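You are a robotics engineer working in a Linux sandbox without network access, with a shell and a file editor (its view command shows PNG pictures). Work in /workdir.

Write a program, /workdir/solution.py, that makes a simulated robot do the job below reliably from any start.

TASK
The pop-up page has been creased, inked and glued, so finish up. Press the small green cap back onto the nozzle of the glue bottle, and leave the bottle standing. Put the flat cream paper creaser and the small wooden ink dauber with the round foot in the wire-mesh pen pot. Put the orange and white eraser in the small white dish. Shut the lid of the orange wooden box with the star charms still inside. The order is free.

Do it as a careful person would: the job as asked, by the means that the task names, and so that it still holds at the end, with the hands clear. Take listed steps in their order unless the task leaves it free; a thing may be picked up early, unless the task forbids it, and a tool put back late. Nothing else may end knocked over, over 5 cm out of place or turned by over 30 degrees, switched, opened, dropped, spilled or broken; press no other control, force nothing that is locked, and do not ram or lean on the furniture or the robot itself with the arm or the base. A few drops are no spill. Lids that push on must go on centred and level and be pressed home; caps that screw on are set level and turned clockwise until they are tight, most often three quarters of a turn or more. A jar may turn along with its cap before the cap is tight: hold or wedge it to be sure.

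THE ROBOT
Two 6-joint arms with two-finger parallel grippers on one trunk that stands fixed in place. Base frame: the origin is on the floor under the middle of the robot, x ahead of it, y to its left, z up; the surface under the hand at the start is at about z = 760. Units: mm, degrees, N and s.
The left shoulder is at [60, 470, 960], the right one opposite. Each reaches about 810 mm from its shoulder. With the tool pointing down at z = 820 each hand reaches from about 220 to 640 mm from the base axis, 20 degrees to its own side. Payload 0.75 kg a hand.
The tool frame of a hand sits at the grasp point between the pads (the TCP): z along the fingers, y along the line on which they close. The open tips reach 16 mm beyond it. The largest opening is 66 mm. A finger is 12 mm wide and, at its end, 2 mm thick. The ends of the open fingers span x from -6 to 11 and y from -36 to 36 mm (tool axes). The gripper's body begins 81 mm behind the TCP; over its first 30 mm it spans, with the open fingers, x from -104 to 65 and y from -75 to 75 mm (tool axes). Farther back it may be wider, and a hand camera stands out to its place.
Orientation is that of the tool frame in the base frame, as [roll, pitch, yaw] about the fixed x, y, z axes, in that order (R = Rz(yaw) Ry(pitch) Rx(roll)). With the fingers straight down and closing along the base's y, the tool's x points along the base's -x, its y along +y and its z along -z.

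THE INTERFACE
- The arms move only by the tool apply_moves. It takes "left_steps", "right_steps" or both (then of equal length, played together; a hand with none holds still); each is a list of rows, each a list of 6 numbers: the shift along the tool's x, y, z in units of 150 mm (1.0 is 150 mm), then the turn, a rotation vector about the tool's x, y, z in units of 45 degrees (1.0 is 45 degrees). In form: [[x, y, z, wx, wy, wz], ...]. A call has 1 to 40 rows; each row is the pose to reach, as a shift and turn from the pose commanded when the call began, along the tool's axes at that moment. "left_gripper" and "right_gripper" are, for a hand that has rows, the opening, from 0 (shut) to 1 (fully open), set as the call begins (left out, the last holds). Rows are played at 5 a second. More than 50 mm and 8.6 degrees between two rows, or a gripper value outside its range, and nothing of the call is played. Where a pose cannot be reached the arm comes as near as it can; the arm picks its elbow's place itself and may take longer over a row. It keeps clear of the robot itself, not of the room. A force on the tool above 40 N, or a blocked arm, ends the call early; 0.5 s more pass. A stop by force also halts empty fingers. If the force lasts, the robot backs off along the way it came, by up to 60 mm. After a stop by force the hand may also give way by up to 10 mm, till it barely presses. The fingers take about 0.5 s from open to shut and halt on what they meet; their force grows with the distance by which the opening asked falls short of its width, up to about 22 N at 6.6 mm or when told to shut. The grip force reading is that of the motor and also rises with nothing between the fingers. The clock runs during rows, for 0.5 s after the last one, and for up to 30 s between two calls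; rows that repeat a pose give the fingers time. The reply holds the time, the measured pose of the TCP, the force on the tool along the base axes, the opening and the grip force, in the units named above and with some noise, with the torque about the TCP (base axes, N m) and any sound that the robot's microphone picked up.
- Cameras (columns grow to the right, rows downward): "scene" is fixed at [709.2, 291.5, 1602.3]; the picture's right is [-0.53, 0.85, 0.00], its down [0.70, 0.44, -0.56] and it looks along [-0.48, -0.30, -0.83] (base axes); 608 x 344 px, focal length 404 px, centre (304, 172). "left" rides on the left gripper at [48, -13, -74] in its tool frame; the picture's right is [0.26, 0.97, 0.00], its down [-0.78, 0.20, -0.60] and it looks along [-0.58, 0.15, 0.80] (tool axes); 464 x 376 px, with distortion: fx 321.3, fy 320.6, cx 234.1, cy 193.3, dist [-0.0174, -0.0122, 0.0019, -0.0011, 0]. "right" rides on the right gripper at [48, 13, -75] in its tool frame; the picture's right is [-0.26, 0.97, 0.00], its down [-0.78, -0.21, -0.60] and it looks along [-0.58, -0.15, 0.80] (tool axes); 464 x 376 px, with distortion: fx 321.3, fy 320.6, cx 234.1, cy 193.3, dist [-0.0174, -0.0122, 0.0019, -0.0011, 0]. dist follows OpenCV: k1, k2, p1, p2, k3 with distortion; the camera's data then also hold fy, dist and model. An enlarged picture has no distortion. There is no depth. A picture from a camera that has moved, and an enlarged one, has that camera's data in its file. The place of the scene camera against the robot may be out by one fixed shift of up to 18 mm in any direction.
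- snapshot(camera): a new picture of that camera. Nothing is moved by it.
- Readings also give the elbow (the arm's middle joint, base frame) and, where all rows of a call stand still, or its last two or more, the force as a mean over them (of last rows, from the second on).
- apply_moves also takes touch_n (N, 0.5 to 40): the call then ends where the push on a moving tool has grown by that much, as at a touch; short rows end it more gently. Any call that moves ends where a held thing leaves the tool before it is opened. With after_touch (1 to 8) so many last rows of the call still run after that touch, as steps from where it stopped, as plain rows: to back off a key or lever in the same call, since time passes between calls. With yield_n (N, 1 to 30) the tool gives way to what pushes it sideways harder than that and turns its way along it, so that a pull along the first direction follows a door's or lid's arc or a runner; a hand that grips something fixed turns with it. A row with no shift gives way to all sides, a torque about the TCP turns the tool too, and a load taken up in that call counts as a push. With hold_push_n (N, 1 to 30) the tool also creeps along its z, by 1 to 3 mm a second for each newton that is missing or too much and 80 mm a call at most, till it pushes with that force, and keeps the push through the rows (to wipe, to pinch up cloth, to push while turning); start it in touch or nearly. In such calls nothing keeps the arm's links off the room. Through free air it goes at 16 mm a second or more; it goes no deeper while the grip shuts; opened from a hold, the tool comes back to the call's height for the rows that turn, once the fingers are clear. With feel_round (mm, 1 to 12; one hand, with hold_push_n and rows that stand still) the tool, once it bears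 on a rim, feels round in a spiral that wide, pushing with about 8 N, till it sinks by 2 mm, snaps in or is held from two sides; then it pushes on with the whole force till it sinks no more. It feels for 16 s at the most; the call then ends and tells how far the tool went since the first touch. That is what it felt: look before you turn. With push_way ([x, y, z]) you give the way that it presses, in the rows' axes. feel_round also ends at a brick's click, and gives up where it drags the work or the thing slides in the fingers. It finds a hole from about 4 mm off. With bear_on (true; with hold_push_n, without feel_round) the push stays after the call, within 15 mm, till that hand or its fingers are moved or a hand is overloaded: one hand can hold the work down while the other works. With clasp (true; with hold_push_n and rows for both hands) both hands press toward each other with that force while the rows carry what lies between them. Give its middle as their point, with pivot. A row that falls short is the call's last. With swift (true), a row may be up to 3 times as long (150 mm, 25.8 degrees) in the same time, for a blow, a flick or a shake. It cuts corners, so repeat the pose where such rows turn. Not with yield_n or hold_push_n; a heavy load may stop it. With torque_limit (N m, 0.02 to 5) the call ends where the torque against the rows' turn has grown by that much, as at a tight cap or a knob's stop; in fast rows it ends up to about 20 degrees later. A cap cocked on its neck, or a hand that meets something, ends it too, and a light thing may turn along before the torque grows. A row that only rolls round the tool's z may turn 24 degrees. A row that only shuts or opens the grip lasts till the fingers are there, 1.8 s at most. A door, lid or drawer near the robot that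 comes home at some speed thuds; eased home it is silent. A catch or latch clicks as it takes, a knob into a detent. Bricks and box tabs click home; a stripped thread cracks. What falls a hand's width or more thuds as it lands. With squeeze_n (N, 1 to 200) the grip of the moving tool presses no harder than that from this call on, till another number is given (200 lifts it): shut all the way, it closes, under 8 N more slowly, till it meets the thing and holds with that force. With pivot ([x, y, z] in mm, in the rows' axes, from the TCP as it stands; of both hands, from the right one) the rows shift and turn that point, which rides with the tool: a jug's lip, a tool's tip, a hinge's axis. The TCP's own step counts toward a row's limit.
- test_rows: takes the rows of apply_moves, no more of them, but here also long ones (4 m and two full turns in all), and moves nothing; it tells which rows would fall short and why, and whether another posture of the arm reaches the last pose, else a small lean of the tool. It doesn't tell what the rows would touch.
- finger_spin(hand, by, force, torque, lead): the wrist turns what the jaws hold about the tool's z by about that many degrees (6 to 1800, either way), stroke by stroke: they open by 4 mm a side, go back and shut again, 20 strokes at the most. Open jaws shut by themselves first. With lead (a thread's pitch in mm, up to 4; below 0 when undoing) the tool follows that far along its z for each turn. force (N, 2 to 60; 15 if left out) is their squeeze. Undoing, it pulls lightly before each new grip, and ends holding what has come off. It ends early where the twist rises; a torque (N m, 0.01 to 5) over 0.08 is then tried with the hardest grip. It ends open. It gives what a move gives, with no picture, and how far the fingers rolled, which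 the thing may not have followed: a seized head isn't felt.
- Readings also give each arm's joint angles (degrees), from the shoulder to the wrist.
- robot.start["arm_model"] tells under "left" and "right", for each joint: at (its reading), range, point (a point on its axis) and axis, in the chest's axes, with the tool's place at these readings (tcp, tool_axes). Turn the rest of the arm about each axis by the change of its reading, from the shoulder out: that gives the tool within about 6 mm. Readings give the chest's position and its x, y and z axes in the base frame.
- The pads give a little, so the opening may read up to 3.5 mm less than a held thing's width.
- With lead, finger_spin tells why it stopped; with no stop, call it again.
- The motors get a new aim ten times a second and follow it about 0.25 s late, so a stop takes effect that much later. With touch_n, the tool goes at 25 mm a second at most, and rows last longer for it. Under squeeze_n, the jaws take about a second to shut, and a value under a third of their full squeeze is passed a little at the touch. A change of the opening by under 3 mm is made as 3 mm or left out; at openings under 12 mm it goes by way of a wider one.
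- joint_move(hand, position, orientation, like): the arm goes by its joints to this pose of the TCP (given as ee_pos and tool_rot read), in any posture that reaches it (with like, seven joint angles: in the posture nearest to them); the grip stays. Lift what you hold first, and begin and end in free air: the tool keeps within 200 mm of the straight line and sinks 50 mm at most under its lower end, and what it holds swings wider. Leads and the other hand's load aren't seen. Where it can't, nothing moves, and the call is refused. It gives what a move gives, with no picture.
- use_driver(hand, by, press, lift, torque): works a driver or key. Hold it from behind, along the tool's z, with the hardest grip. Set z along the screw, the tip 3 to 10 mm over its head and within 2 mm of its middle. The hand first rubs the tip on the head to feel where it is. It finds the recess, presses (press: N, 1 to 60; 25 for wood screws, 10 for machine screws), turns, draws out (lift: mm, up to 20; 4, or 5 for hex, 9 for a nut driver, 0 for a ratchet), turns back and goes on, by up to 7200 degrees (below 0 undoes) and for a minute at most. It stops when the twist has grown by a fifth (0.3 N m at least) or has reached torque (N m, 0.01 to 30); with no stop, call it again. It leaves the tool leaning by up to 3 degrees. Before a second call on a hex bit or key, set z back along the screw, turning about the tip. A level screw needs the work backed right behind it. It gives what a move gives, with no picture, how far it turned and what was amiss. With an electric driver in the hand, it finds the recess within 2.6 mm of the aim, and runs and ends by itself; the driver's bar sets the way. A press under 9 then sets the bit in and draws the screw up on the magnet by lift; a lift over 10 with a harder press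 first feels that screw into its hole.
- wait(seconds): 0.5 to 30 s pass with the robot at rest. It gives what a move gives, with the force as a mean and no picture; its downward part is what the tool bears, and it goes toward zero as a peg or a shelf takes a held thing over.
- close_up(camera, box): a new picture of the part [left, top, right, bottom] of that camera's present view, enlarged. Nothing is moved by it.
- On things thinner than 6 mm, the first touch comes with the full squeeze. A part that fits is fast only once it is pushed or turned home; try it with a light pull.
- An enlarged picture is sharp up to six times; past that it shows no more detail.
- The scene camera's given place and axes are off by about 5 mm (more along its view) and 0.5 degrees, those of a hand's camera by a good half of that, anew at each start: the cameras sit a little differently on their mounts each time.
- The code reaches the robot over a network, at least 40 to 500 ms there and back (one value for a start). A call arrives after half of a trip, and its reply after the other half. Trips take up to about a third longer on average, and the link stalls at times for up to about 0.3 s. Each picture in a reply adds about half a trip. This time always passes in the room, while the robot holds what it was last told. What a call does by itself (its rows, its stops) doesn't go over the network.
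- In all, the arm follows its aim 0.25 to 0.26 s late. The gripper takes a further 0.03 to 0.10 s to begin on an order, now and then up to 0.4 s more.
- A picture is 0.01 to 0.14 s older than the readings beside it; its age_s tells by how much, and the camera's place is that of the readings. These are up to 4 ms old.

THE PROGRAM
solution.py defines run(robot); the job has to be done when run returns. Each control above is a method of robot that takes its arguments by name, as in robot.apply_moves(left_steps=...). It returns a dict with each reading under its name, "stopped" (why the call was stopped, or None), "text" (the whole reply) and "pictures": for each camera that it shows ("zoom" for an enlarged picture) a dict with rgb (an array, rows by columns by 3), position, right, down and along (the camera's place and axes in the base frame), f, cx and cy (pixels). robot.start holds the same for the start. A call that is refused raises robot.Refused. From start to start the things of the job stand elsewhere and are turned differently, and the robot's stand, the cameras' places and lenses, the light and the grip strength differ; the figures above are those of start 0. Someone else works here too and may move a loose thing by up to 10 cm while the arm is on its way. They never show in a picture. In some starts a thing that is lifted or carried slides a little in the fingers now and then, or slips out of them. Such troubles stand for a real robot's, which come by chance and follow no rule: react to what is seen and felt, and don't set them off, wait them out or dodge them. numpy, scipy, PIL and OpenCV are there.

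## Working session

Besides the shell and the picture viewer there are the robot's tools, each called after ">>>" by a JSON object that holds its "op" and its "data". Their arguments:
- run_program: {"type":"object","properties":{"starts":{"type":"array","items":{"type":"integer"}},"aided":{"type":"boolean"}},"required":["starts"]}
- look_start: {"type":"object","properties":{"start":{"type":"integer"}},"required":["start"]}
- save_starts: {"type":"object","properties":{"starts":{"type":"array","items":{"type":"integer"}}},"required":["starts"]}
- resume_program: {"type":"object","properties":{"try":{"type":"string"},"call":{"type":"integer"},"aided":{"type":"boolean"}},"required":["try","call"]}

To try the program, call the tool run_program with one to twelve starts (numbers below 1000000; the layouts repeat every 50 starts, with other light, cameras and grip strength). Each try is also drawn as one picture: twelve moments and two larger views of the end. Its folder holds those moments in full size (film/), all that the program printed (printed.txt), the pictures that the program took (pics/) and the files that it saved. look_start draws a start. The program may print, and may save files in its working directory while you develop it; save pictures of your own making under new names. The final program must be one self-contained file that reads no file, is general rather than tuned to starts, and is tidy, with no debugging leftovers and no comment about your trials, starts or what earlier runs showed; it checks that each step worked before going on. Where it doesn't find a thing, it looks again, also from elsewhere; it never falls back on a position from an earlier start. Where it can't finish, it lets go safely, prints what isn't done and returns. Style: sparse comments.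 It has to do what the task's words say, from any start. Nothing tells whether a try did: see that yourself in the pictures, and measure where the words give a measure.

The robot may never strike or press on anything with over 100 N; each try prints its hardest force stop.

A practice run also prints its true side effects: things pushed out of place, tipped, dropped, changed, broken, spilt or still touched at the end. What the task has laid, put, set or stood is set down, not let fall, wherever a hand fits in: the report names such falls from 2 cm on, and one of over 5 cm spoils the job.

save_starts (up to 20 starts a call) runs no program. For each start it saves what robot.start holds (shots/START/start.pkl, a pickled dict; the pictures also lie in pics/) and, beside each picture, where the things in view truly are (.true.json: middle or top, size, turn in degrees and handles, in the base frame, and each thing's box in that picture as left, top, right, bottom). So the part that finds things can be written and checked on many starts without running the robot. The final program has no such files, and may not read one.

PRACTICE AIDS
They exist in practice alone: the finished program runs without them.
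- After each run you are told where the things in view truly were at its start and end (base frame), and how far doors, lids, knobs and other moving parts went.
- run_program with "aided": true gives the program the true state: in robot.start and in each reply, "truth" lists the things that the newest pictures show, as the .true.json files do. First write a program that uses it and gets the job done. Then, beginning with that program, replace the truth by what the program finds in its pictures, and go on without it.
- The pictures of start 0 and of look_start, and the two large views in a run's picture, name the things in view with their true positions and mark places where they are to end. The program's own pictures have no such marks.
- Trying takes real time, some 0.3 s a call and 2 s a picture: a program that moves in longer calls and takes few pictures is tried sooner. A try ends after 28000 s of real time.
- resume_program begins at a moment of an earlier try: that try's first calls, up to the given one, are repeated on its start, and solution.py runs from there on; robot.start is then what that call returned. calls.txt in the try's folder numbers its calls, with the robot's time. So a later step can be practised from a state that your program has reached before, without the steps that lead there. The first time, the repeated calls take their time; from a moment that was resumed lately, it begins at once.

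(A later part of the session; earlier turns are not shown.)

```bash
cd /workdir && cat src/65_world.py src/40_calibration.py; cat dev/trace.py dev/rep.sh dev/build.sh dev/ed.py
```

```text
# ---------------------------------------------------------------- the table and what is on it

RECOGNISED = {'cap': 0.19, 'bottle': 0.18, 'dauber': 0.2, 'pot': 0.25, 'dish': 0.3, 'eraser': 0.26, 'creaser': 0.33, 'box': 0.2}
WORK_AREA = np.array([[230, -400], [570, 470]])
# Place, heading and tilt of the left hand for looking over the table; the right hand mirrors them.
LOOKOUTS = [(300, 380, 1010, 0, -10), (260, 230, 1020, 0, -5), (270, 70, 1020, -10, 0), (400, 200, 1000, -80, 0),
            (430, 300, 1000, -140, -10)]
ODD_LOOKOUTS = [(310, 290, 1010, -80, 25), (290, 320, 1000, -180, -40), (320, 10, 1010, 130, -40), (500, 360, 1010, -160, 15),
                (300, 40, 1000, -140, -30), (450, 240, 1010, 40, -40), (400, 20, 1000, 80, -40), (320, 150, 1000, 50, 20),
                (350, 290, 1000, 140, -40), (390, 380, 1000, 100, -40)]
PARKING = (240, 470, 1080, 0, 0)


class World:
    """Knows where the things are, and keeps that up to date from pictures."""

    def __init__(self, robot, arms):
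        self.arms, self.scene = arms, Camera(robot)
        self.things = {thing.name: thing for thing in sorted(make_things(), key=lambda thing: -thing.size)}
        self.room = Thing('room', [], [Block([-200, -700, 600], [200, 700, TABLE + 72])])
        self.room.pose = np.eye(4)

    def obstacles(self, *ignored):
        return [thing for thing in (self.room, *self.things.values()) if thing.pose is not None and thing not in ignored]

    def scene_mosaic(self):
        """As few enlarged pictures as cover the work area."""
        frame, views = self.scene.present_frame(), []
        pixels = frame.project(np.transpose(grid(*(np.arange(a + 20, b, 20) for a, b in WORK_AREA.T), [TABLE])))
        pixels, half = pixels[frame.contains(pixels)], frame.size / 6
        middles = np.transpose(grid(*(np.linspace(a, b - a, 25) for a, b in zip(half, frame.size))))
        while len(pixels) > 8:
            covered = np.all(np.abs(pixels - middles[:, None]) < half - 2, -1)
            best = covered.sum(1).argmax()
            views.append(self.scene.shoot(middles[best], 3))
            pixels = pixels[~covered[best]]
        return views

    def survey(self, lookouts):
        """Pictures of the whole table from the scene camera, and from each hand at the lookouts."""
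        for arm in self.arms:
            arm.go_to(*PARKING)
        scene_views, hand_views = self.scene_mosaic(), []
        for arm in self.arms:
            arm.grip(OPENING)
            for lookout in lookouts:
                arm.go_to(*lookout)
                hand_views.append(arm.camera.shoot())
            arm.go_to(*PARKING)
        return scene_views, hand_views

    def calibrate(self):
        """Returns the pictures that it took."""
        fingertips = []
        for arm in self.arms:
            arm.go_to(*LOOKOUTS[0])
            arm.grip(46)
            view = arm.camera.shoot(arm.camera.frame.centre - [0, 43], 2)
            fingertips.append((view, arm.width, find_finger_corners(view, arm.width)))
        scene_views, hand_views = self.survey(LOOKOUTS + ODD_LOOKOUTS)
        self.calibration = Calibration(self.arms, scene_views, fingertips)
        if not self.calibration.solve(hand_views):
            raise Trouble('the cameras could not be matched to each other')
        views = scene_views + hand_views
        for camera in (self.scene, *(arm.camera for arm in self.arms)):
            camera.wood = wood_tint([view for view in views if view.camera is camera])
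        self.mark_clutter(scene_views)
        return views

    def mark_clutter(self, views):
        """The craft things lie beyond the bare strip of the table."""
        images, middle = [from_above(view) for view in views], np.abs(MAP_CORNER[1] + np.arange(MAP_SHAPE[1])) < 250
        share = sum(bare_wood(*image) @ middle for image in images) / (sum(1.0 * valid @ middle for _, valid in images) + 1)
        self.bare = MAP_CORNER[0] + np.flatnonzero(share > 0.25)[[0, -1]]
        self.room.solids += [Block([self.bare[1] + 50, -700, 600], [900, 700, TABLE + 15]),
                             Block([self.bare[1] + 110, -700, 600], [900, 700, TABLE + 65])]

    def identify(self, thing, views):
        """Whether the thing shows anywhere, in any of the ways it may rest."""
        mark_cover(views, self.obstacles(thing))
        pose, fit, rest = max(((*search(thing, rest, views, *WORK_AREA), rest) for rest in thing.rests), key=lambda match: match[1])
        if fit > RECOGNISED[thing.name]:
            thing.pose, thing.rest, thing.fit, thing.loose = pose, rest, fit, True
            if isinstance(thing, Box):
                self.measure_lid(views)
        return fit > RECOGNISED[thing.name]

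    def measure_lid(self, views):
        box, face = self.things['box'], np.transpose(grid([-60, -45, -30], np.arange(-40, 41, 10), [2]))

        def fit(angle):
            lid = box.pose @ Box.HINGE @ turn('y', angle)
            return agreement([Box.LID], lid[None], views, 1.5)[0][0] * has_colour('orange', carry(lid, face), views, 0.6).mean()

        box.set_lid(max(range(0, 114, 2), key=fit))

    def track(self, thing, views):
        """Whether the pictures show the thing at or near its place, which they then correct."""
        mark_cover(views, self.obstacles(thing))
        pose, fit = best(refine(thing.parts, thing.pose, views, yaw_step=thing.yaw_step(thing.pose), grains=grains)
                         for grains in (COARSE + FINE, FINE))
        if fit < 0.6 * thing.fit:
            pose, fit = best([(pose, fit), self.search_nearby(thing, views)])
        if fit > 0.75 * RECOGNISED[thing.name]:
            thing.pose = pose
        return thing.pose is pose

    def check_place(self, thing, views):
        """Corrects the place of a thing that is clearly gone from there and clearly seen nearby."""
        mark_cover(views, self.obstacles(thing))
        if visibility(thing.parts, thing.pose, views) > 0.75 and refine(thing.parts, thing.pose, views, grains=FINE)[1] < 0.3 * thing.fit:
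            pose, fit = self.search_nearby(thing, views)
            if fit > 0.6 * thing.fit and visibility(thing.parts, pose, views) > 0.75:
                thing.pose = pose

    def search_nearby(self, thing, views):
        pose, fit = search(thing, thing.rest, views, thing.middle[:2] - 125, thing.middle[:2] + 125, thing.bottom)
        return pose, fit * (fit > RECOGNISED[thing.name])

    def pictures(self, arm, point, span):
        return [self.scene.shoot_at(point, span), arm.camera.shoot_at(point, span)]

    def watch(self, arm, wanted):
        """Looks whether anything has been moved. Returns whether the wanted thing was seen at rest."""
        views = [self.scene.shoot_at(np.r_[WORK_AREA.mean(0), TABLE], 750), arm.camera.shoot()]
        self.calibration.include(views[1])
        for thing in self.obstacles(self.room, wanted):
            if thing.loose:
                self.check_place(thing, views)
        if wanted is None:
            return True
        for span in (wanted.size + 90, wanted.size + 200, wanted.size + 90):
            before = wanted.pose
            if self.track(wanted, [self.scene.shoot_at(wanted.middle, span), views[1]]) and norm(place(wanted.pose) - place(before)) < 3:
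                return True
            views[1] = arm.camera.shoot()
        return False

    def inspect(self, arm, point, span, slant=0):
        """Pictures of the point from the hand, at that slant from straight above, and from the scene camera."""
        tools = set_on(aim(*grid(np.arange(-180, 180, 15), np.arange(-30, 41, 5))), hand_spheres(arm, OPENING), SAFE_HEIGHT)
        cameras = tools @ arm.camera.mount
        sights = cameras[:, :3, :3] @ [0, -0.25, 1]
        tools = moved(tools, point - place(cameras) - sights * ((point[2] - cameras[:, 2, 3]) / sights[:, 2])[:, None])
        cost = (risk(arm, np.stack([tools, tools], 1), OPENING, self.obstacles()) + norm(arm.solve(tools) - arm.joints) / 100
                + ((angle_between(sights, -UP) - slant) / 8) ** 2)
        arm.grip(OPENING)
        arm.travel(tools[cost.argmin()])
        view = arm.camera.shoot_at(point, span)
        arm.go_to(*PARKING)
        return [view, self.scene.shoot_at(point, span)]

    def inspect_load(self, arm):
        thing = arm.load
        views = self.pictures(arm, carry(arm.pose @ arm.in_hand, thing.points).mean(0), thing.size + 40)
        arm.in_hand = match_load(thing, arm.pose, arm.in_hand, views)


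# ---------------------------------------------------------------- calibration

MAP_CORNER, MAP_SHAPE = np.array([200, -620]), (420, 1240)
FINGER_CORNER = np.array([8.65, 0.0, 15.0])


def from_above(view, height=TABLE):
    """The picture laid on a level plane, a millimetre to a pixel, and where that is sharp enough."""
    x, y = np.meshgrid(*(start + np.arange(n, dtype=np.float32) for start, n in zip(MAP_CORNER, MAP_SHAPE)), indexing='ij')
    points = np.dstack([x, y, np.full_like(x, height)])
    pixels, coarseness = view.project(points).astype(np.float32), norm(points - place(view.pose)) / view.f
    valid = view.contains(pixels) & (coarseness < 2)
    image = view.rgb.astype(np.float32)
    if valid.any() and np.median(coarseness[valid]) < 1:
        image = blur(image, 0.5 / np.median(coarseness[valid]))
    return cv2.remap(image, pixels[..., 0], pixels[..., 1], cv2.INTER_LINEAR), valid


def tint(image):
    """Log red over green, log green over blue, log brightness."""
    red, green, blue = np.moveaxis(np.log(image + np.float32(4)), -1, 0)
    return np.stack([red - green, green - blue, (red + green + blue) / 3], -1)


def bare_wood(image, valid):
    colour = tint(blur(image, 1.2))
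    wood = valid & np.all((colour > [0.03, 0.03, 4.1]) & (colour < [0.45, 0.55, 6]), -1)
    if wood.any():
        wood &= np.all(np.abs(colour - np.median(colour[wood], 0)) < [0.08, 0.1, 0.3], -1)
    return cv2.erode(wood.astype(np.float32), np.ones((5, 5)))


def wood_tint(views):
    images = [from_above(view) for view in views]
    return np.median(tint(np.vstack([image[bare_wood(image, valid) > 0] for image, valid in images])), 0)


def wood_grain(view):
    """The bare wood's grain from above, without its long streaks, and where there is bare wood."""
    image, valid = from_above(view)
    wood = bare_wood(image, valid)
    grain = masked_blur(np.log(image.mean(2) + 10), wood, 0.9)
    grain -= masked_blur(grain, wood, 4)
    grain -= 0.7 * cv2.blur(grain * wood, (25, 1)) / (cv2.blur(wood, (25, 1)) + 1e-6)
    grain /= np.sqrt(masked_blur(grain ** 2, wood, 8) + 4e-6)
    return np.clip(grain, -2.5, 2.5) * wood, wood


def peak_offset(values):
    return 0.5 * (values[2] - values[0]) / (2 * values[1] - values[0] - values[2] + 1e-9)


def match_grain(view, reference, radius):
    """Pairs of table points: where the view puts a patch of wood, and where the reference has it."""
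    grain, wood = wood_grain(view)
    tall, wide, pairs = 32, 48, []
    for i, j in itertools.product(range(0, MAP_SHAPE[0] - tall, tall // 2), range(0, MAP_SHAPE[1] - wide, wide // 2)):
        if wood[i:i + tall, j:j + wide].mean() < 0.7:
            continue
        patch, top, left = grain[i:i + tall, j:j + wide], max(i - radius, 0), max(j - radius, 0)
        window = reference[top:i + tall + radius, left:j + wide + radius]
        fit = cv2.matchTemplate(window, patch, cv2.TM_CCORR) / (patch ** 2).sum()
        k, m = np.unravel_index(fit.argmax(), fit.shape)
        if 0 < k < fit.shape[0] - 1 and 0 < m < fit.shape[1] - 1 and fit[k, m] > 0.25:
            pairs.append([[i, j], [top + k + peak_offset(fit[k - 1:k + 2, m]), left + m + peak_offset(fit[k, m - 1:m + 2])]])
    pairs = np.reshape(pairs, (-1, 2, 2)) + MAP_CORNER + [tall / 2 - 0.5, wide / 2 - 0.5]
    if len(pairs) < 10:
        return None
    agree = cv2.findHomography(pairs[:, 0], pairs[:, 1], cv2.RANSAC, 2.0, maxIters=5000)[1].ravel() > 0
    return np.dstack([pairs, np.full((len(pairs), 2), TABLE)])[agree] if agree.sum() >= 10 else None


def finger_corners(width):
    return FINGER_CORNER + [[0, -width / 2, 0], [0, width / 2, 0]]


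def find_finger_corners(view, width):
    """Pixels of the fingertips' corners that are nearest to each other and to the camera."""
    bright = blur(view.rgb.astype(np.float32).mean(2), 1.0)
    dark = cv2.morphologyEx((bright < 0.45 * np.percentile(bright, 70)).astype(np.uint8), cv2.MORPH_OPEN, np.ones((3, 3)))
    _, parts = cv2.connectedComponents(dark)
    tool, found = view.pose @ inverse(view.camera.mount), []
    for corner in finger_corners(width):
        outward = np.array([0.78, -0.6 * np.sign(corner[1]), 0.6])
        tip, beyond, body = view.project(carry(tool, np.array([corner, corner + outward, corner - 14 * outward])))
        pixels = np.argwhere(dark)[:, ::-1]
        nearest = pixels[norm(pixels - body).argmin()]
        pixels = np.argwhere(parts == parts[nearest[1], nearest[0]])[:, ::-1]
        pixels = pixels[norm(pixels - tip) < 0.14 * view.f]
        found.append(pixels[np.argsort(pixels @ (beyond - tip))[-4:]].mean(0))
    return np.array(found)


def on_plane(pose, rays, height=TABLE):
    directions = rays @ pose[:3, :3].T
    return place(pose) + directions * (height - pose[2, 3]) / directions[:, 2:]


class Calibration:
    """Finds the arms' errors and the cameras' true places from the wood grain that all cameras see."""

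    SCENE_SPREAD = np.repeat([11.0, 0.5], 3)
    ARM_SPREAD = np.array([2.0, 0.3, 0.3, 4.0, 3.0, 3.0, 3.0, 3.0, 4.0, 0.3, 0.3, 0.3])
    PICTURE_SPREAD = np.repeat([0.3, 0.06], 3)

    def __init__(self, arms, scene_views, fingertips):
        self.arms, self.scene_views, self.fingertips = arms, scene_views, fingertips
        self.scene = scene_views[0].camera
        self.errors, self.links = np.zeros(6 + 12 * len(arms)), []

    def solve(self, hand_views):
        for radius in (75, 20, 6, 3):
            self.reference, self.reference_pose = np.zeros(MAP_SHAPE, np.float32), self.scene_views[0].pose
            for view in self.scene_views:
                grain, wood = wood_grain(view)
                self.reference = np.where(wood > 0, grain, self.reference)
            self.links = [link for link in (self._link(view, radius) for view in hand_views) if link]
            if any(sum(view.camera.arm is arm for view, *_ in self.links) < 3 for arm in self.arms):
                return False
            self._adjust(*((1.0, [60, 20, 7, 2, 2]) if radius > 10 else (0.35, [4, 2, 2])))
            for view in self.scene_views + hand_views:
                view.pose = view.camera.true_pose(view)
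        return True

    def include(self, view):
        """Learns from one more picture of a hand's camera, if it shows enough wood."""
        link = self._link(view, 6)
        if link:
            self.links.append(link)
            self._adjust(0.35, [4, 2, 2])
            view.pose = view.camera.true_pose(view)

    def _link(self, view, radius):
        pairs = match_grain(view, self.reference, radius)
        if pairs is not None:
            pairs = pairs[::len(pairs) // 60 + 1]
            return view, carry(inverse(view.pose), pairs[:, 0]), carry(inverse(self.reference_pose), pairs[:, 1])

    def _apply(self, errors):
        self.scene.error = nudge(errors[:6])
        for arm, own in zip(self.arms, errors[6:].reshape(-1, 12)):
            arm.offsets, arm.camera.error = own[:6], nudge(own[6:])

    def _adjust(self, noise, outlier_limits):
        """Gauss-Newton steps on the shared errors and on a wobble of the tool in each picture."""
        views, own_rays, scene_rays = zip(*self.links)
        owner = np.repeat(np.arange(len(views)), [len(rays) for rays in own_rays])
        own_rays, scene_rays, shared = np.vstack(own_rays), np.vstack(scene_rays), len(self.errors)
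        motors, sides = np.array([view.motors for view in views]), np.array([self.arms.index(view.camera.arm) for view in views])

        def misfit(errors):
            self._apply(errors[:shared])
            wobbles = nudge(errors[shared:].reshape(-1, 6))
            cameras = np.array([arm.forward(motors + arm.offsets) @ wobbles @ arm.camera.mount for arm in self.arms])
            points = on_plane(self.scene.true_pose(self.scene_views[0]), scene_rays)
            points = carry(inverse(cameras[sides, np.arange(len(views))])[owner], points[:, None])[:, 0]
            parts = [(points * own_rays[:, 2:] / points[:, 2:] - own_rays)[:, :2].ravel() / noise]
            for view, width, pixels in self.fingertips:
                corners = carry(inverse(view.camera.mount), finger_corners(width))
                parts.append((view.centre + view.f * corners[:, :2] / corners[:, 2:] - pixels).ravel() / 1.5)
            return np.concatenate(parts)

        # The wobbles are mostly due to the arms' flaws, so they are alike in like postures.
        basis = np.vstack([np.kron(np.eye(len(self.arms))[side], self.arms[side].flaw_basis(q + self.arms[side].offsets))
                           for side, q in zip(sides, motors)])
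        wobble_prior = inverse(basis @ basis.T + np.diag(np.tile(self.PICTURE_SPREAD ** 2, len(views))))
        prior = block_diag(np.diag(np.r_[self.SCENE_SPREAD, np.tile(self.ARM_SPREAD, len(self.arms))] ** -2), wobble_prior)
        errors, rows = np.r_[self.errors, basis @ np.concatenate([arm.flaws for arm in self.arms])], np.repeat(owner, 2)
        for limit in outlier_limits:
            now = misfit(errors)
            slopes = np.zeros((len(now), len(errors)))
            for k in range(shared):
                slopes[:, k] = (misfit(errors + 0.01 * np.eye(len(errors))[k]) - now) / 0.01
            for k in range(6):
                all_at_once = np.r_[np.zeros(shared), np.tile(np.eye(6)[k], len(views))]
                slopes[np.arange(len(rows)), shared + 6 * rows + k] = (misfit(errors + 0.01 * all_at_once) - now)[:len(rows)] / 0.01
            weights = 1 / (1 + (now / limit) ** 2)
            errors -= np.linalg.solve((slopes.T * weights) @ slopes + prior, slopes.T @ (weights * now) + prior @ errors)
        self.errors = errors[:shared]
        self._apply(self.errors)
        for arm, flaws in zip(self.arms, np.split(basis.T @ wobble_prior @ errors[shared:], len(self.arms))):
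            arm.flaws = flaws




# dev only: tracing
import pickle, time, traceback, resource
np.set_printoptions(suppress=True, precision=1, linewidth=190)
_log = open('trace.txt', 'w')
def log(*a): _print(*a, file=_log, flush=True)
_print = print
def print(*a): _print(*a); log('PRINT', *a)
TN = {'eraser':'eraser','dish':'trinket dish','bottle':'glue bottle','cap':'glue cap','dauber':'ink dauber','pot':'pen pot','creaser':'bone folder','box':'wooden trinket box'}
class Spy:
    def __init__(self, robot): self.robot = robot; self.start = robot.start; self.n = 0; self.last = robot.start; self.Refused = robot.Refused; self.truth = {}; SPY.append(self)
    def __getattr__(self, name):
        def call(**k):
            r = getattr(self.robot, name)(**k); self.n += 1
            for t in r.get('truth') or []:
                old = self.truth.get(t['name']); t['call'] = self.n; self.truth[t['name']] = t
                if old and t['name'] in TN.values() and norm(np.subtract(old['centre'], t['centre'])) > 4 and not any(a.load and TN[a.load.name] == t['name'] for a in ARMS):
                    log('   MOVED', t['name'], old['centre'], '@%d' % old['call'], t['centre'], 't%d' % t['tilt'], '@%d' % self.n)
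            if name != 'close_up':
                self.last = r
                extra = [l for l in r['text'].split('\n') if l and not any(l.startswith(p) for p in ('left_', 'right_', 'time_s', 'chest', 'truth', 'left joints allow', 'right joints allow', 'stops so far', 'stopped in'))]
                if r['stopped'] or any(l not in SEEN_LINES or 'heard' in l for l in extra):
                    SEEN_LINES.update(extra)
                    log('   call', self.n, name, r['stopped'], extra)
            return r
        return call
ARMS = []; SPY = []; SEEN_LINES = set()
def true(t):
    x = SPY[0].truth.get(TN[t.name])
    return 'true %s y%s t%s @%d' % (x['centre'], x['yaw'], x['tilt'], x['call']) if x else ''
def believed(t, pose):
    P = t.points; return '%s y%.0f t%.0f' % (carry(pose, (P.min(0) + P.max(0))[None]/2)[0], np.degrees(np.arctan2(pose[1, 0], pose[0, 0])), angle_between(pose[:3, 2], UP))
def say(arm, tag):
    r = arm.reply
    log('#%d' % arm.robot.n, tag, 't%.0f' % r['time_s'], arm.side, 'tip', carry(arm.pose, FINGERTIPS[None])[0], 'F', arm.reading('wrist_force'), 'w', arm.width)
def wrap(cls, name, after):
    f = getattr(cls, name)
    def g(self, *a, **k):
        r = f(self, *a, **k); after(self, r, *a); return r
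    setattr(cls, name, g)
wrap(World, 'identify', lambda W, r, t, *a: log('identify', t.name, r, None if t.pose is None else believed(t, t.pose), '%.2f' % t.fit, getattr(t, 'angle', ''), true(t)))
wrap(World, 'calibrate', lambda W, r: log('calibrated; bare', W.bare, 'call', SPY[0].n, 'links', len(W.calibration.links), W.calibration.errors))
wrap(World, 'measure_lid', lambda W, r, V: (log('lid', W.things['box'].angle, SPY[0].truth.get('trinket box lid')), len(V) < 5 and dump('lid', W.things['box'], W.things['box'].pose, V)))
wrap(Job, 'plan_pick', lambda J, r, goal, *a: log('plan', goal.thing.name, type(goal).__name__, '%.1f' % r[0], r[1].arm.side, r[2]))
wrap(Job, 'pick', lambda J, arm, *a: say(arm, 'picked'))
wrap(Job, 'approach', lambda J, way, arm, t, w, cost, u: log('   approach', u, 'cost %.1f' % cost(u[None])[0], 'q', arm.solve(way[0]).round(), 'tilt %.0f' % tilt_of(way[0])))
wrap(Job, 'put', lambda J, r, arm, goal: (say(arm, 'put'), log('   at', believed(goal.thing, goal.thing.pose))))
wrap(Hand, 'grip', lambda arm, r, *a: say(arm, 'grip %.0f' % a[0]))
wrap(Goal, 'coloured_area', lambda g, r, *a: log('   area', a[0], r))
for G in (InDish, StandingInPot, LeaningInPot, OnNozzle): wrap(G, 'reached', lambda g, r, V: (log('reached', g.thing.name, r, true(g.thing), '|', true(g.target)), dump('check', g.thing, g.thing.pose, V, g.target.pose)))
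_dump = open('views.pkl', 'wb')
def dump(tag, t, pose, views, tool=None):
    pickle.dump(dict(tag=tag, name=t.name, pose=pose, rest=t.rest, fit=t.fit, tool=tool, call=SPY[0].n, truth=dict(SPY[0].truth),
                     views=[dict(rgb=v.rgb, f=v.f, centre=v.centre, size=v.size, pose=v.pose, wood=v.camera.wood, cam=v.camera.name) for v in views]), _dump); _dump.flush()
_track = World.track
def track(self, t, views):
    p = t.pose; r = _track(self, t, views); d = place(t.pose) - place(p)
    log('   track', t.name, r, d, 'fit %.2f/%.2f' % (fit_of(t.parts, t.pose, views), t.fit), 'call', SPY[0].n, believed(t, t.pose), true(t))
    dump('track', t, t.pose, views)
    return r
World.track = track
_cp = World.check_place
def cp(self, t, views):
    p = t.pose; _cp(self, t, views)
    if t.pose is not p: log('   RELOCATED', t.name, place(t.pose) - place(p), 'fit %.2f/%.2f' % (fit_of(t.parts, t.pose, views), t.fit), 'call', SPY[0].n, believed(t, t.pose), true(t)); dump('moved', t, t.pose, views)
World.check_place = cp
_pics = World.pictures
def pics(self, *a): LAST[:] = V = _pics(self, *a); return V
World.pictures = pics; LAST = []
_insp = World.inspect_load
def insp(self, arm):
    h = arm.in_hand; _insp(self, arm); t = arm.load; f = lambda h: fit_of(t.shaded_parts, arm.pose @ h, LAST)
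    log('   slid', as_vector(inverse(h) @ arm.in_hand), 'fit %.2f>%.2f' % (f(h), f(arm.in_hand)), 'call', arm.robot.n, believed(t, arm.pose @ arm.in_hand), true(t)); dump('load', t, arm.pose @ arm.in_hand, LAST, (arm.pose, h))
World.inspect_load = insp
_inc = Calibration.include
def inc(self, view):
    arm = view.camera.arm; p = arm.pose; n = len(self.links); _inc(self, view)
    log('   include', len(self.links[-1][1]) if len(self.links) > n else 0, carry(arm.pose, FINGERTIPS[None])[0] - carry(p, FINGERTIPS[None])[0])
Calibration.include = inc
_run = run
def run(robot):
    t0 = time.time()
    try: _run(Spy(robot))
    except Exception: log(traceback.format_exc()); raise
    finally: log('END t%.0f' % SPY[0].last['time_s'], 'calls', SPY[0].n, 'real %.0f' % (time.time() - t0), 'cpu %.0f' % time.process_time(), 'MB', resource.getrusage(0).ru_maxrss // 1024)

_moves = open('moves.pkl', 'wb'); _play = Arm.play
def play(self, commands, **k):
    m, c = self.motors.copy(), self.command.copy(); r = _play(self, commands, **k); import sys
    pickle.dump(dict(side=self.side, m0=m, c0=c, m1=self.motors.copy(), c1=self.command.copy(), rows=np.array(commands), by=sys._getframe(1).f_code.co_name, off=self.offsets.copy(), call=SPY[0].n, F=self.reading('wrist_force'), stopped=r, wanted=sys._getframe(1).f_locals.get('wanted')), _moves); _moves.flush()
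    return r
Arm.play = play

_sink = Arm.sink
def sink(self, p, h):
    r = _sink(self, p, h); log('   sink to %.1f' % h, carry(self.pose, p[None])[0], 'F', self.reading('wrist_force')); return r
Arm.sink = sink
_press = Arm.press
def press(self, pose, p, forces, enough=lambda: False):
    rows = []
    def e():
        r = enough()
        if not r or not rows or rows[-1][-1] != '!': rows.append('%s F%.0f%s' % ((carry(self.pose, p[None])[0] - carry(pose, p[None])[0]).round(1).tolist(), self.reading('wrist_force')[2], '!' if r else ''))
        return r
    _press(self, pose, p, forces, e); log('   press', ' '.join(rows), 'snapped', self.snapped, 'z %.1f' % self.height(p))
Arm.press = press
wrap(Hand, '__init__', lambda arm, r, *a: ARMS.append(arm))
_check = Hand.check
def check(self, stopped):
    if stopped or (self.load and self.width < 0.4 * self.load.width): say(self, 'STOP')
    _check(self, stopped)
Hand.check = check
#!/bin/bash
# dev/rep.sh run_dirs: one compact block of notable events for each
for d in "$@"; do echo "== ${d#runs/} $(grep -h END $d/trace.txt | cut -c5-)"; grep -h "PRINT\|STOP\|stopped in\|False [0-9N\[t]\|Error\|RELOC\|MOVED \(trinket\|pen\|glue bottle\|wooden\)" $d/trace.txt | grep -v "snapped False\|All done" | cut -c1-${W:-150}; done
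#!/bin/sh
cd /workdir; cat src/*.py "$@" > solution.py; python3 -c "import ast;ast.parse(open('solution.py').read())"
def sub(f, a, b):
    f = '/workdir/src/' + f; s = open(f).read(); assert s.count(a) == 1, (f, a, s.count(a)); open(f, 'w').write(s.replace(a, b))
def between(f, a, b, new):
    f = '/workdir/src/' + f; s = open(f).read(); i = s.index(a); j = s.index(b, i) if b else len(s); open(f, 'w').write(s[:i] + new + s[j:])
```

```bash
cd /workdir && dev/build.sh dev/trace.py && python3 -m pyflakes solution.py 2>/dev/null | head
```

```text
(no output)
```

>>> {"op": "run_program", "data": {"starts": [21,22,23,24,25,26,27,28], "aided": true}}

```text
start 21: the program ran to its end; ended at 582 s after 359 calls; force stops 1, the hardest at 58 N; side effects: none; picture: runs/023_start21/film.png
truly, at the start (base frame, mm): eraser middle [301.0, -178.0, 766.0], turned 18.0 degrees; trinket dish middle [316.0, -40.0, 773.0], turned 2.0 degrees; glue bottle middle [473.0, -189.0, 845.0], turned -173.0 degrees; ink dauber middle [465.0, 244.0, 795.0], turned 53.0 degrees; pen pot middle [379.0, 97.0, 809.0], turned 20.0 degrees; trinket box lid middle [480.0, -280.0, 821.0], turned to 110.0 degrees (shut 0.0, open 110.0); bone folder middle [359.0, 244.0, 763.0], turned -86.0 degrees; star charm middle [422.0, -252.0, 765.0], turned -81.0 degrees; wooden trinket box middle [430.0, -280.0, 774.0], turned -90.0 degrees; star charm middle [438.0, -281.0, 765.0], turned -61.0 degrees; star charm middle [423.0, -310.0, 765.0], turned -41.0 degrees; glue cap middle [450.0, -80.0, 771.0], turned -90.0 degrees; kelp sticker middle [543.0, -204.0, 774.0], its own corners [[529.0, -175.0, 774.0], [529.0, -232.0, 774.0], [557.0, -232.0, 774.0], [557.0, -175.0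, 774.0]], 100% lying open; fair winds sticker middle [576.0, -204.0, 774.0], its own corners [[564.0, -175.0, 774.0], [564.0, -232.0, 774.0], [588.0, -232.0, 774.0], [588.0, -175.0, 774.0]], 100% lying open; starfish sticker middle [571.0, -142.0, 774.0], its own corners [[551.0, -116.0, 774.0], [551.0, -168.0, 774.0], [601.0, -168.0, 774.0], [601.0, -116.0, 774.0]], 100% lying open; kelp chipboard shape middle [550.0, -61.0, 775.0], turned -90.0 degrees
truly, at the end (base frame, mm): eraser middle [317.0, -41.0, 771.0], turned -144.0 degrees; trinket dish middle [316.0, -40.0, 773.0], turned 2.0 degrees; glue bottle middle [473.0, -189.0, 845.0], turned -173.0 degrees; ink dauber middle [401.0, 100.0, 800.0], turned 47.0 degrees; pen pot middle [380.0, 97.0, 809.0], turned 20.0 degrees; trinket box lid middle [429.0, -280.0, 791.0], turned to -0.0 degrees (shut 0.0, open 110.0); bone folder middle [388.0, 91.0, 827.0], turned -6.0 degrees; glue cap middle [473.0, -189.0, 922.0], turned 152.0 degrees; wooden trinket box middle [429.0, -280.0, 774.0], turned -90.0 degrees
truly, parts that move: trinket box lid turns from 0 (shut) to 110 (open) degrees: 110 at the start, -0 to 110 on the way, -0 at the end; journal cover turns from 0 (shut) to 190 (open) degrees: -0 at the start, -0 to -0 on the way, -0 at the end; first journal insert turns from 0 (shut) to 180 (open) degrees: -0 at the start, -0 to -0 on the way, -0 at the end; second journal insert turns from 0 (shut) to 175 (open) degrees: -0 at the start, -0 to -0 on the way, -0 at the end; third journal insert turns from 0 (shut) to 160 (open) degrees: -0 at the start, -0 to -0 on the way, -0 at the end
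Trying again: the fingers missed the creaser.
Trying again: the creaser slipped out of the fingers.
All done.

start 22: the program ran to its end; ended at 440 s after 265 calls; force stops 0; side effects: none; picture: runs/023_start22/film.png
truly, at the start (base frame, mm): eraser middle [320.0, -58.0, 766.0], turned -4.0 degrees; trinket dish middle [332.0, 55.0, 773.0], turned -45.0 degrees; glue bottle middle [420.0, -79.0, 845.0], turned 27.0 degrees; ink dauber middle [457.0, 196.0, 795.0], turned -130.0 degrees; pen pot middle [455.0, 80.0, 809.0], turned -90.0 degrees; trinket box lid middle [480.0, -230.0, 821.0], turned to 110.0 degrees (shut 0.0, open 110.0); bone folder middle [347.0, 280.0, 763.0], turned -165.0 degrees; star charm middle [422.0, -202.0, 765.0], turned -81.0 degrees; wooden trinket box middle [430.0, -230.0, 774.0], turned -90.0 degrees; star charm middle [439.0, -231.0, 765.0], turned -61.0 degrees; star charm middle [423.0, -260.0, 765.0], turned -41.0 degrees; glue cap middle [450.0, -30.0, 771.0], turned -90.0 degrees; kelp sticker middle [543.0, -154.0, 774.0], its own corners [[529.0, -125.0, 774.0], [529.0, -182.0, 774.0], [557.0, -182.0, 774.0], [557.0, -125.0, 774.0]], 100% lying open; fair winds sticker middle [576.0, -154.0, 774.0], its own corners [[564.0, -125.0, 774.0], [564.0, -182.0, 774.0], [588.0, -182.0, 774.0], [588.0, -125.0, 774.0]], 100% lying open; starfish sticker middle [571.0, -92.0, 774.0], its own corners [[551.0, -66.0, 774.0], [551.0, -118.0, 774.0], [601.0, -118.0, 774.0], [601.0, -66.0, 774.0]], 100% lying open; sailing boat chipboard shape middle [548.0, 33.0, 775.0], turned -90.0 degrees
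truly, at the end (base frame, mm): eraser middle [332.0, 54.0, 771.0], turned 44.0 degrees; trinket dish middle [332.0, 55.0, 773.0], turned -45.0 degrees; glue bottle middle [420.0, -79.0, 845.0], turned 27.0 degrees; ink dauber middle [456.0, 87.0, 800.0], turned 114.0 degrees; pen pot middle [455.0, 80.0, 809.0], turned -90.0 degrees; trinket box lid middle [429.0, -230.0, 791.0], turned to -0.0 degrees (shut 0.0, open 110.0); bone folder middle [461.0, 75.0, 828.0], turned 17.0 degrees; wooden trinket box middle [430.0, -230.0, 774.0], turned -90.0 degrees
truly, parts that move: trinket box lid turns from 0 (shut) to 110 (open) degrees: 110 at the start, -0 to 110 on the way, -0 at the end; journal cover turns from 0 (shut) to 190 (open) degrees: -0 at the start, -0 to -0 on the way, -0 at the end; first journal insert turns from 0 (shut) to 180 (open) degrees: -0 at the start, -0 to -0 on the way, -0 at the end; second journal insert turns from 0 (shut) to 175 (open) degrees: -0 at the start, -0 to -0 on the way, -0 at the end; third journal insert turns from 0 (shut) to 160 (open) degrees: -0 at the start, -0 to -0 on the way, -0 at the end; stapler arm turns from 0 (shut) to 7 (open) degrees: -0 at the start, -0 to -0 on the way, -0 at the end
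All done.

start 23: the program ran to its end; ended at 515 s after 286 calls; force stops 0; side effects: none; picture: runs/023_start23/film.png
truly, at the start (base frame, mm): eraser middle [257.0, -189.0, 766.0], turned -114.0 degrees; trinket dish middle [320.0, 17.0, 773.0], turned 20.0 degrees; glue bottle middle [440.0, -109.0, 845.0], turned -144.0 degrees; ink dauber middle [415.0, 156.0, 795.0], turned 66.0 degrees; pen pot middle [455.0, 80.0, 809.0], turned -90.0 degrees; trinket box lid middle [480.0, -230.0, 821.0], turned to 110.0 degrees (shut 0.0, open 110.0); bone folder middle [300.0, 237.0, 763.0], turned -64.0 degrees; star charm middle [422.0, -202.0, 765.0], turned -81.0 degrees; wooden trinket box middle [430.0, -230.0, 774.0], turned -90.0 degrees; star charm middle [439.0, -231.0, 765.0], turned -61.0 degrees; star charm middle [423.0, -260.0, 765.0], turned -41.0 degrees; glue cap middle [450.0, -30.0, 771.0], turned -90.0 degrees; sailing boat chipboard shape middle [548.0, 33.0, 775.0], turned -90.0 degrees; seahorse chipboard shape middle [560.0, 99.0, 775.0], turned -90.0 degrees; lighthouse chipboard shape middle [562.0, 70.0, 775.0], turned -90.0 degrees; kelp sticker middle [543.0, -154.0, 774.0], its own corners [[529.0, -125.0, 774.0], [529.0, -182.0, 774.0], [557.0, -182.0, 774.0], [557.0, -125.0, 774.0]], 100% lying open
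truly, at the end (base frame, mm): eraser middle [320.0, 16.0, 771.0], turned 180.0 degrees; trinket dish middle [320.0, 17.0, 773.0], turned 20.0 degrees; glue bottle middle [440.0, -109.0, 845.0], turned -144.0 degrees; ink dauber middle [473.0, 69.0, 800.0], turned 116.0 degrees; pen pot middle [454.0, 80.0, 809.0], turned -90.0 degrees; trinket box lid middle [430.0, -230.0, 791.0], turned to -0.0 degrees (shut 0.0, open 110.0); bone folder middle [460.0, 76.0, 826.0], turned -29.0 degrees; wooden trinket box middle [430.0, -230.0, 774.0], turned -90.0 degrees; glue cap middle [440.0, -109.0, 922.0], turned -165.0 degrees
truly, parts that move: trinket box lid turns from 0 (shut) to 110 (open) degrees: 110 at the start, -0 to 110 on the way, -0 at the end; journal cover turns from 0 (shut) to 190 (open) degrees: -0 at the start, -0 to -0 on the way, -0 at the end; first journal insert turns from 0 (shut) to 180 (open) degrees: -0 at the start, -0 to -0 on the way, -0 at the end; second journal insert turns from 0 (shut) to 175 (open) degrees: -0 at the start, -0 to -0 on the way, -0 at the end; third journal insert turns from 0 (shut) to 160 (open) degrees: -0 at the start, -0 to -0 on the way, -0 at the end; stapler arm turns from 0 (shut) to 7 (open) degrees: -0 at the start, -0 to -0 on the way, -0 at the end
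Trying again: the hand came down beside its aim.
All done.

start 24: the program ran to its end; ended at 602 s after 294 calls; force stops 0; side effects: none; picture: runs/023_start24/film.png
truly, at the start (base frame, mm): eraser middle [329.0, -134.0, 766.0], turned 166.0 degrees; trinket dish middle [296.0, 30.0, 773.0], turned 158.0 degrees; glue bottle middle [441.0, -42.0, 845.0], turned -83.0 degrees; ink dauber middle [466.0, 314.0, 795.0], turned -124.0 degrees; pen pot middle [444.0, 181.0, 809.0], turned 27.0 degrees; trinket box lid middle [480.0, -180.0, 821.0], turned to 110.0 degrees (shut 0.0, open 110.0); bone folder middle [379.0, 352.0, 763.0], turned -116.0 degrees; star charm middle [422.0, -152.0, 765.0], turned -81.0 degrees; wooden trinket box middle [430.0, -180.0, 774.0], turned -90.0 degrees; star charm middle [439.0, -181.0, 765.0], turned -61.0 degrees; star charm middle [423.0, -210.0, 765.0], turned -41.0 degrees; glue cap middle [450.0, 20.0, 771.0], turned -90.0 degrees; kelp sticker middle [543.0, -104.0, 774.0], its own corners [[529.0, -75.0, 774.0], [529.0, -132.0, 774.0], [557.0, -132.0, 774.0], [557.0, -75.0, 774.0]], 100% lying open; sailing boat chipboard shape middle [548.0, 83.0, 775.0], turned -90.0 degrees; seahorse chipboard shape middle [560.0, 149.0, 775.0], turned -90.0 degrees; lighthouse chipboard shape middle [562.0, 120.0, 775.0], turned -90.0 degrees
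truly, at the end (base frame, mm): eraser middle [296.0, 30.0, 771.0], turned 18.0 degrees; trinket dish middle [296.0, 30.0, 773.0], turned 158.0 degrees; glue bottle middle [441.0, -42.0, 845.0], turned -83.0 degrees; ink dauber middle [428.0, 189.0, 802.0], turned 55.0 degrees; pen pot middle [443.0, 185.0, 809.0], turned 27.0 degrees; trinket box lid middle [428.0, -181.0, 791.0], turned to -0.0 degrees (shut 0.0, open 110.0); bone folder middle [436.0, 189.0, 827.0], turned 153.0 degrees
truly, parts that move: trinket box lid turns from 0 (shut) to 110 (open) degrees: 110 at the start, -0 to 110 on the way, -0 at the end; journal cover turns from 0 (shut) to 190 (open) degrees: -0 at the start, -0 to -0 on the way, -0 at the end; first journal insert turns from 0 (shut) to 180 (open) degrees: -0 at the start, -0 to -0 on the way, -0 at the end; second journal insert turns from 0 (shut) to 175 (open) degrees: -0 at the start, -0 to -0 on the way, -0 at the end; stapler arm turns from 0 (shut) to 7 (open) degrees: -0 at the start, -0 to -0 on the way, -0 at the end; third journal insert turns from 0 (shut) to 160 (open) degrees: -0 at the start, -0 to -0 on the way, -0 at the end
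Trying again: the hand came down beside its aim.
All done.

start 25: the program ran to its end; ended at 504 s after 266 calls; force stops 0; side effects: none; picture: runs/023_start25/film.png
truly, at the start (base frame, mm): eraser middle [309.0, -230.0, 766.0], turned 104.0 degrees; trinket dish middle [267.0, -74.0, 773.0], turned 0.0 degrees; glue bottle middle [476.0, -112.0, 845.0], turned -171.0 degrees; ink dauber middle [468.0, 247.0, 795.0], turned 142.0 degrees; pen pot middle [434.0, 142.0, 809.0], turned 51.0 degrees; trinket box lid middle [480.0, -230.0, 821.0], turned to 110.0 degrees (shut 0.0, open 110.0); bone folder middle [292.0, 280.0, 763.0], turned -147.0 degrees; star charm middle [422.0, -202.0, 765.0], turned -81.0 degrees; wooden trinket box middle [430.0, -230.0, 774.0], turned -90.0 degrees; star charm middle [439.0, -231.0, 765.0], turned -61.0 degrees; star charm middle [423.0, -260.0, 765.0], turned -41.0 degrees; glue cap middle [450.0, -30.0, 771.0], turned -90.0 degrees; kelp sticker middle [543.0, -154.0, 774.0], its own corners [[529.0, -125.0, 774.0], [529.0, -182.0, 774.0], [557.0, -182.0, 774.0], [557.0, -125.0, 774.0]], 100% lying open; sailing boat chipboard shape middle [548.0, 33.0, 775.0], turned -90.0 degrees; fair winds sticker middle [576.0, -154.0, 774.0], its own corners [[564.0, -125.0, 774.0], [564.0, -182.0, 774.0], [588.0, -182.0, 774.0], [588.0, -125.0, 774.0]], 100% lying open; starfish sticker middle [571.0, -92.0, 774.0], its own corners [[551.0, -66.0, 774.0], [551.0, -118.0, 774.0], [601.0, -118.0, 774.0], [601.0, -66.0, 774.0]], 100% lying open
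truly, at the end (base frame, mm): eraser middle [268.0, -74.0, 771.0], turned 81.0 degrees; trinket dish middle [267.0, -74.0, 773.0], turned 1.0 degrees; glue bottle middle [476.0, -112.0, 845.0], turned -171.0 degrees; ink dauber middle [452.0, 147.0, 799.0], turned 149.0 degrees; pen pot middle [432.0, 143.0, 809.0], turned 51.0 degrees; trinket box lid middle [429.0, -230.0, 791.0], turned to -0.0 degrees (shut 0.0, open 110.0); bone folder middle [439.0, 134.0, 827.0], turned 167.0 degrees; wooden trinket box middle [429.0, -230.0, 774.0], turned -90.0 degrees
truly, parts that move: trinket box lid turns from 0 (shut) to 110 (open) degrees: 110 at the start, -0 to 110 on the way, -0 at the end; journal cover turns from 0 (shut) to 190 (open) degrees: -0 at the start, -0 to -0 on the way, -0 at the end; first journal insert turns from 0 (shut) to 180 (open) degrees: -0 at the start, -0 to -0 on the way, -0 at the end; second journal insert turns from 0 (shut) to 175 (open) degrees: -0 at the start, -0 to -0 on the way, -0 at the end; third journal insert turns from 0 (shut) to 160 (open) degrees: -0 at the start, -0 to -0 on the way, -0 at the end; stapler arm turns from 0 (shut) to 7 (open) degrees: -0 at the start, -0 to -0 on the way, -0 at the end
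All done.

start 26: the program ran to its end; ended at 444 s after 278 calls; force stops 0; side effects: none; picture: runs/023_start26/film.png
truly, at the start (base frame, mm): eraser middle [303.0, -241.0, 766.0], turned 10.0 degrees; trinket dish middle [313.0, 68.0, 773.0], turned 10.0 degrees; glue bottle middle [453.0, -111.0, 845.0], turned -128.0 degrees; ink dauber middle [441.0, 146.0, 795.0], turned 10.0 degrees; pen pot middle [439.0, 66.0, 809.0], turned 88.0 degrees; trinket box lid middle [480.0, -230.0, 821.0], turned to 110.0 degrees (shut 0.0, open 110.0); bone folder middle [374.0, 261.0, 763.0], turned 122.0 degrees; star charm middle [422.0, -202.0, 765.0], turned -81.0 degrees; wooden trinket box middle [430.0, -230.0, 774.0], turned -90.0 degrees; glue cap middle [450.0, -30.0, 771.0], turned -90.0 degrees; star charm middle [423.0, -260.0, 765.0], turned -41.0 degrees; star charm middle [439.0, -231.0, 765.0], turned -61.0 degrees; sailing boat chipboard shape middle [548.0, 33.0, 775.0], turned -90.0 degrees; seahorse chipboard shape middle [560.0, 99.0, 775.0], turned -90.0 degrees; lighthouse chipboard shape middle [562.0, 70.0, 775.0], turned -90.0 degrees; kelp chipboard shape middle [550.0, -11.0, 775.0], turned -90.0 degrees
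truly, at the end (base frame, mm): eraser middle [313.0, 68.0, 771.0], turned 63.0 degrees; trinket dish middle [313.0, 68.0, 773.0], turned 10.0 degrees; glue bottle middle [453.0, -111.0, 845.0], turned -128.0 degrees; ink dauber middle [424.0, -7.0, 799.0], turned -64.0 degrees; pen pot middle [427.0, 9.0, 809.0], turned 89.0 degrees; trinket box lid middle [430.0, -230.0, 791.0], turned to -0.0 degrees (shut 0.0, open 110.0); bone folder middle [439.0, 12.0, 826.0], turned -27.0 degrees; wooden trinket box middle [430.0, -230.0, 774.0], turned -90.0 degrees
truly, parts that move: trinket box lid turns from 0 (shut) to 110 (open) degrees: 110 at the start, -0 to 110 on the way, -0 at the end; journal cover turns from 0 (shut) to 190 (open) degrees: -0 at the start, -0 to -0 on the way, -0 at the end; first journal insert turns from 0 (shut) to 180 (open) degrees: -0 at the start, -0 to -0 on the way, -0 at the end; second journal insert turns from 0 (shut) to 175 (open) degrees: -0 at the start, -0 to -0 on the way, -0 at the end; third journal insert turns from 0 (shut) to 160 (open) degrees: -0 at the start, -0 to -0 on the way, -0 at the end; stapler arm turns from 0 (shut) to 7 (open) degrees: -0 at the start, -0 to -0 on the way, -0 at the end
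Trying again: the way is not free.
All done.

start 27: the program ran to its end; ended at 644 s after 243 calls; force stops 0; side effects: none; picture: runs/023_start27/film.png
truly, at the start (base frame, mm): eraser middle [268.0, -253.0, 766.0], turned -134.0 degrees; trinket dish middle [300.0, -69.0, 773.0], turned -115.0 degrees; glue bottle middle [455.0, -130.0, 845.0], turned 79.0 degrees; ink dauber middle [360.0, 237.0, 795.0], turned 44.0 degrees; pen pot middle [448.0, 13.0, 809.0], turned 162.0 degrees; trinket box lid middle [480.0, -280.0, 821.0], turned to 110.0 degrees (shut 0.0, open 110.0); bone folder middle [416.0, 133.0, 763.0], turned 33.0 degrees; star charm middle [422.0, -252.0, 765.0], turned -81.0 degrees; wooden trinket box middle [430.0, -280.0, 774.0], turned -90.0 degrees; star charm middle [438.0, -281.0, 765.0], turned -61.0 degrees; star charm middle [423.0, -310.0, 765.0], turned -41.0 degrees; glue cap middle [450.0, -80.0, 771.0], turned -90.0 degrees; kelp sticker middle [543.0, -204.0, 774.0], its own corners [[529.0, -175.0, 774.0], [529.0, -232.0, 774.0], [557.0, -232.0, 774.0], [557.0, -175.0, 774.0]], 100% lying open; fair winds sticker middle [576.0, -204.0, 774.0], its own corners [[564.0, -175.0, 774.0], [564.0, -232.0, 774.0], [588.0, -232.0, 774.0], [588.0, -175.0, 774.0]], 100% lying open; starfish sticker middle [571.0, -142.0, 774.0], its own corners [[551.0, -116.0, 774.0], [551.0, -168.0, 774.0], [601.0, -168.0, 774.0], [601.0, -116.0, 774.0]], 100% lying open; kelp chipboard shape middle [550.0, -61.0, 775.0], turned -90.0 degrees
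truly, at the end (base frame, mm): eraser middle [300.0, -69.0, 771.0], turned -76.0 degrees; trinket dish middle [300.0, -69.0, 773.0], turned -115.0 degrees; glue bottle middle [455.0, -130.0, 845.0], turned 79.0 degrees; ink dauber middle [462.0, -2.0, 800.0], turned 175.0 degrees; pen pot middle [446.0, 13.0, 809.0], turned 163.0 degrees; trinket box lid middle [429.0, -280.0, 791.0], turned to -0.0 degrees (shut 0.0, open 110.0); bone folder middle [454.0, 10.0, 826.0], turned -24.0 degrees; wooden trinket box middle [430.0, -280.0, 774.0], turned -90.0 degrees
truly, parts that move: trinket box lid turns from 0 (shut) to 110 (open) degrees: 110 at the start, -0 to 110 on the way, -0 at the end; journal cover turns from 0 (shut) to 190 (open) degrees: -0 at the start, -0 to -0 on the way, -0 at the end; first journal insert turns from 0 (shut) to 180 (open) degrees: -0 at the start, -0 to -0 on the way, -0 at the end; second journal insert turns from 0 (shut) to 175 (open) degrees: -0 at the start, -0 to -0 on the way, -0 at the end; third journal insert turns from 0 (shut) to 160 (open) degrees: -0 at the start, -0 to -0 on the way, -0 at the end
Trying again: the way is not free.
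Trying again: the way is not free.
Trying again: the way is not free.
Trying again: the way is not free.
Trying again: the way is not free.
Trying again: the way is not free.
Trying again: the way is not free.
Trying again: the way is not free.
Trying again: the way is not free.
Trying again: the way is not free.
Trying again: the way is not free.
Trying again: the way is not free.
Trying again: the way is not free.
Trying again: the way is not free.
Trying again: the way is not free.
Trying again: the way is not free.
Not done: press the cap onto the bottle.

start 28: the program ran to its end; ended at 484 s after 266 calls; force stops 0; side effects: none; picture: runs/023_start28/film.png
truly, at the start (base frame, mm): eraser middle [254.0, -181.0, 766.0], turned 3.0 degrees; trinket dish middle [279.0, 8.0, 773.0], turned 178.0 degrees; glue bottle middle [331.0, -106.0, 845.0], turned -92.0 degrees; ink dauber middle [394.0, 242.0, 795.0], turned -102.0 degrees; pen pot middle [442.0, 87.0, 809.0], turned -72.0 degrees; trinket box lid middle [480.0, -230.0, 821.0], turned to 110.0 degrees (shut 0.0, open 110.0); bone folder middle [322.0, 302.0, 763.0], turned -75.0 degrees; wooden trinket box middle [430.0, -230.0, 774.0], turned -90.0 degrees; star charm middle [422.0, -202.0, 765.0], turned -81.0 degrees; star charm middle [423.0, -260.0, 765.0], turned -41.0 degrees; star charm middle [439.0, -231.0, 765.0], turned -61.0 degrees; kelp sticker middle [543.0, -154.0, 774.0], its own corners [[529.0, -125.0, 774.0], [529.0, -182.0, 774.0], [557.0, -182.0, 774.0], [557.0, -125.0, 774.0]], 100% lying open; glue cap middle [450.0, -30.0, 771.0], turned -90.0 degrees; fair winds sticker middle [576.0, -154.0, 774.0], its own corners [[564.0, -125.0, 774.0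], [564.0, -182.0, 774.0], [588.0, -182.0, 774.0], [588.0, -125.0, 774.0]], 100% lying open; starfish sticker middle [571.0, -92.0, 774.0], its own corners [[551.0, -66.0, 774.0], [551.0, -118.0, 774.0], [601.0, -118.0, 774.0], [601.0, -66.0, 774.0]], 100% lying open; herring sticker middle [620.0, -155.0, 774.0], its own corners [[596.0, -127.0, 774.0], [596.0, -182.0, 774.0], [644.0, -182.0, 774.0], [644.0, -127.0, 774.0]], 100% lying open
truly, at the end (base frame, mm): eraser middle [280.0, 9.0, 771.0], turned 99.0 degrees; trinket dish middle [279.0, 8.0, 773.0], turned 178.0 degrees; glue bottle middle [331.0, -106.0, 845.0], turned -91.0 degrees; ink dauber middle [462.0, 96.0, 800.0], turned 62.0 degrees; pen pot middle [442.0, 87.0, 809.0], turned -72.0 degrees; trinket box lid middle [430.0, -230.0, 791.0], turned to -0.0 degrees (shut 0.0, open 110.0); bone folder middle [450.0, 88.0, 826.0], turned 15.0 degrees; glue cap middle [331.0, -106.0, 922.0], turned -122.0 degrees; wooden trinket box middle [430.0, -230.0, 774.0], turned -90.0 degrees
truly, parts that move: trinket box lid turns from 0 (shut) to 110 (open) degrees: 110 at the start, -0 to 110 on the way, -0 at the end; journal cover turns from 0 (shut) to 190 (open) degrees: -0 at the start, -0 to -0 on the way, -0 at the end; first journal insert turns from 0 (shut) to 180 (open) degrees: -0 at the start, -0 to -0 on the way, -0 at the end; second journal insert turns from 0 (shut) to 175 (open) degrees: -0 at the start, -0 to -0 on the way, -0 at the end; third journal insert turns from 0 (shut) to 160 (open) degrees: -0 at the start, -0 to -0 on the way, -0 at the end; stapler arm turns from 0 (shut) to 7 (open) degrees: -0 at the start, -0 to -0 on the way, -0 at the end
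All done.
```

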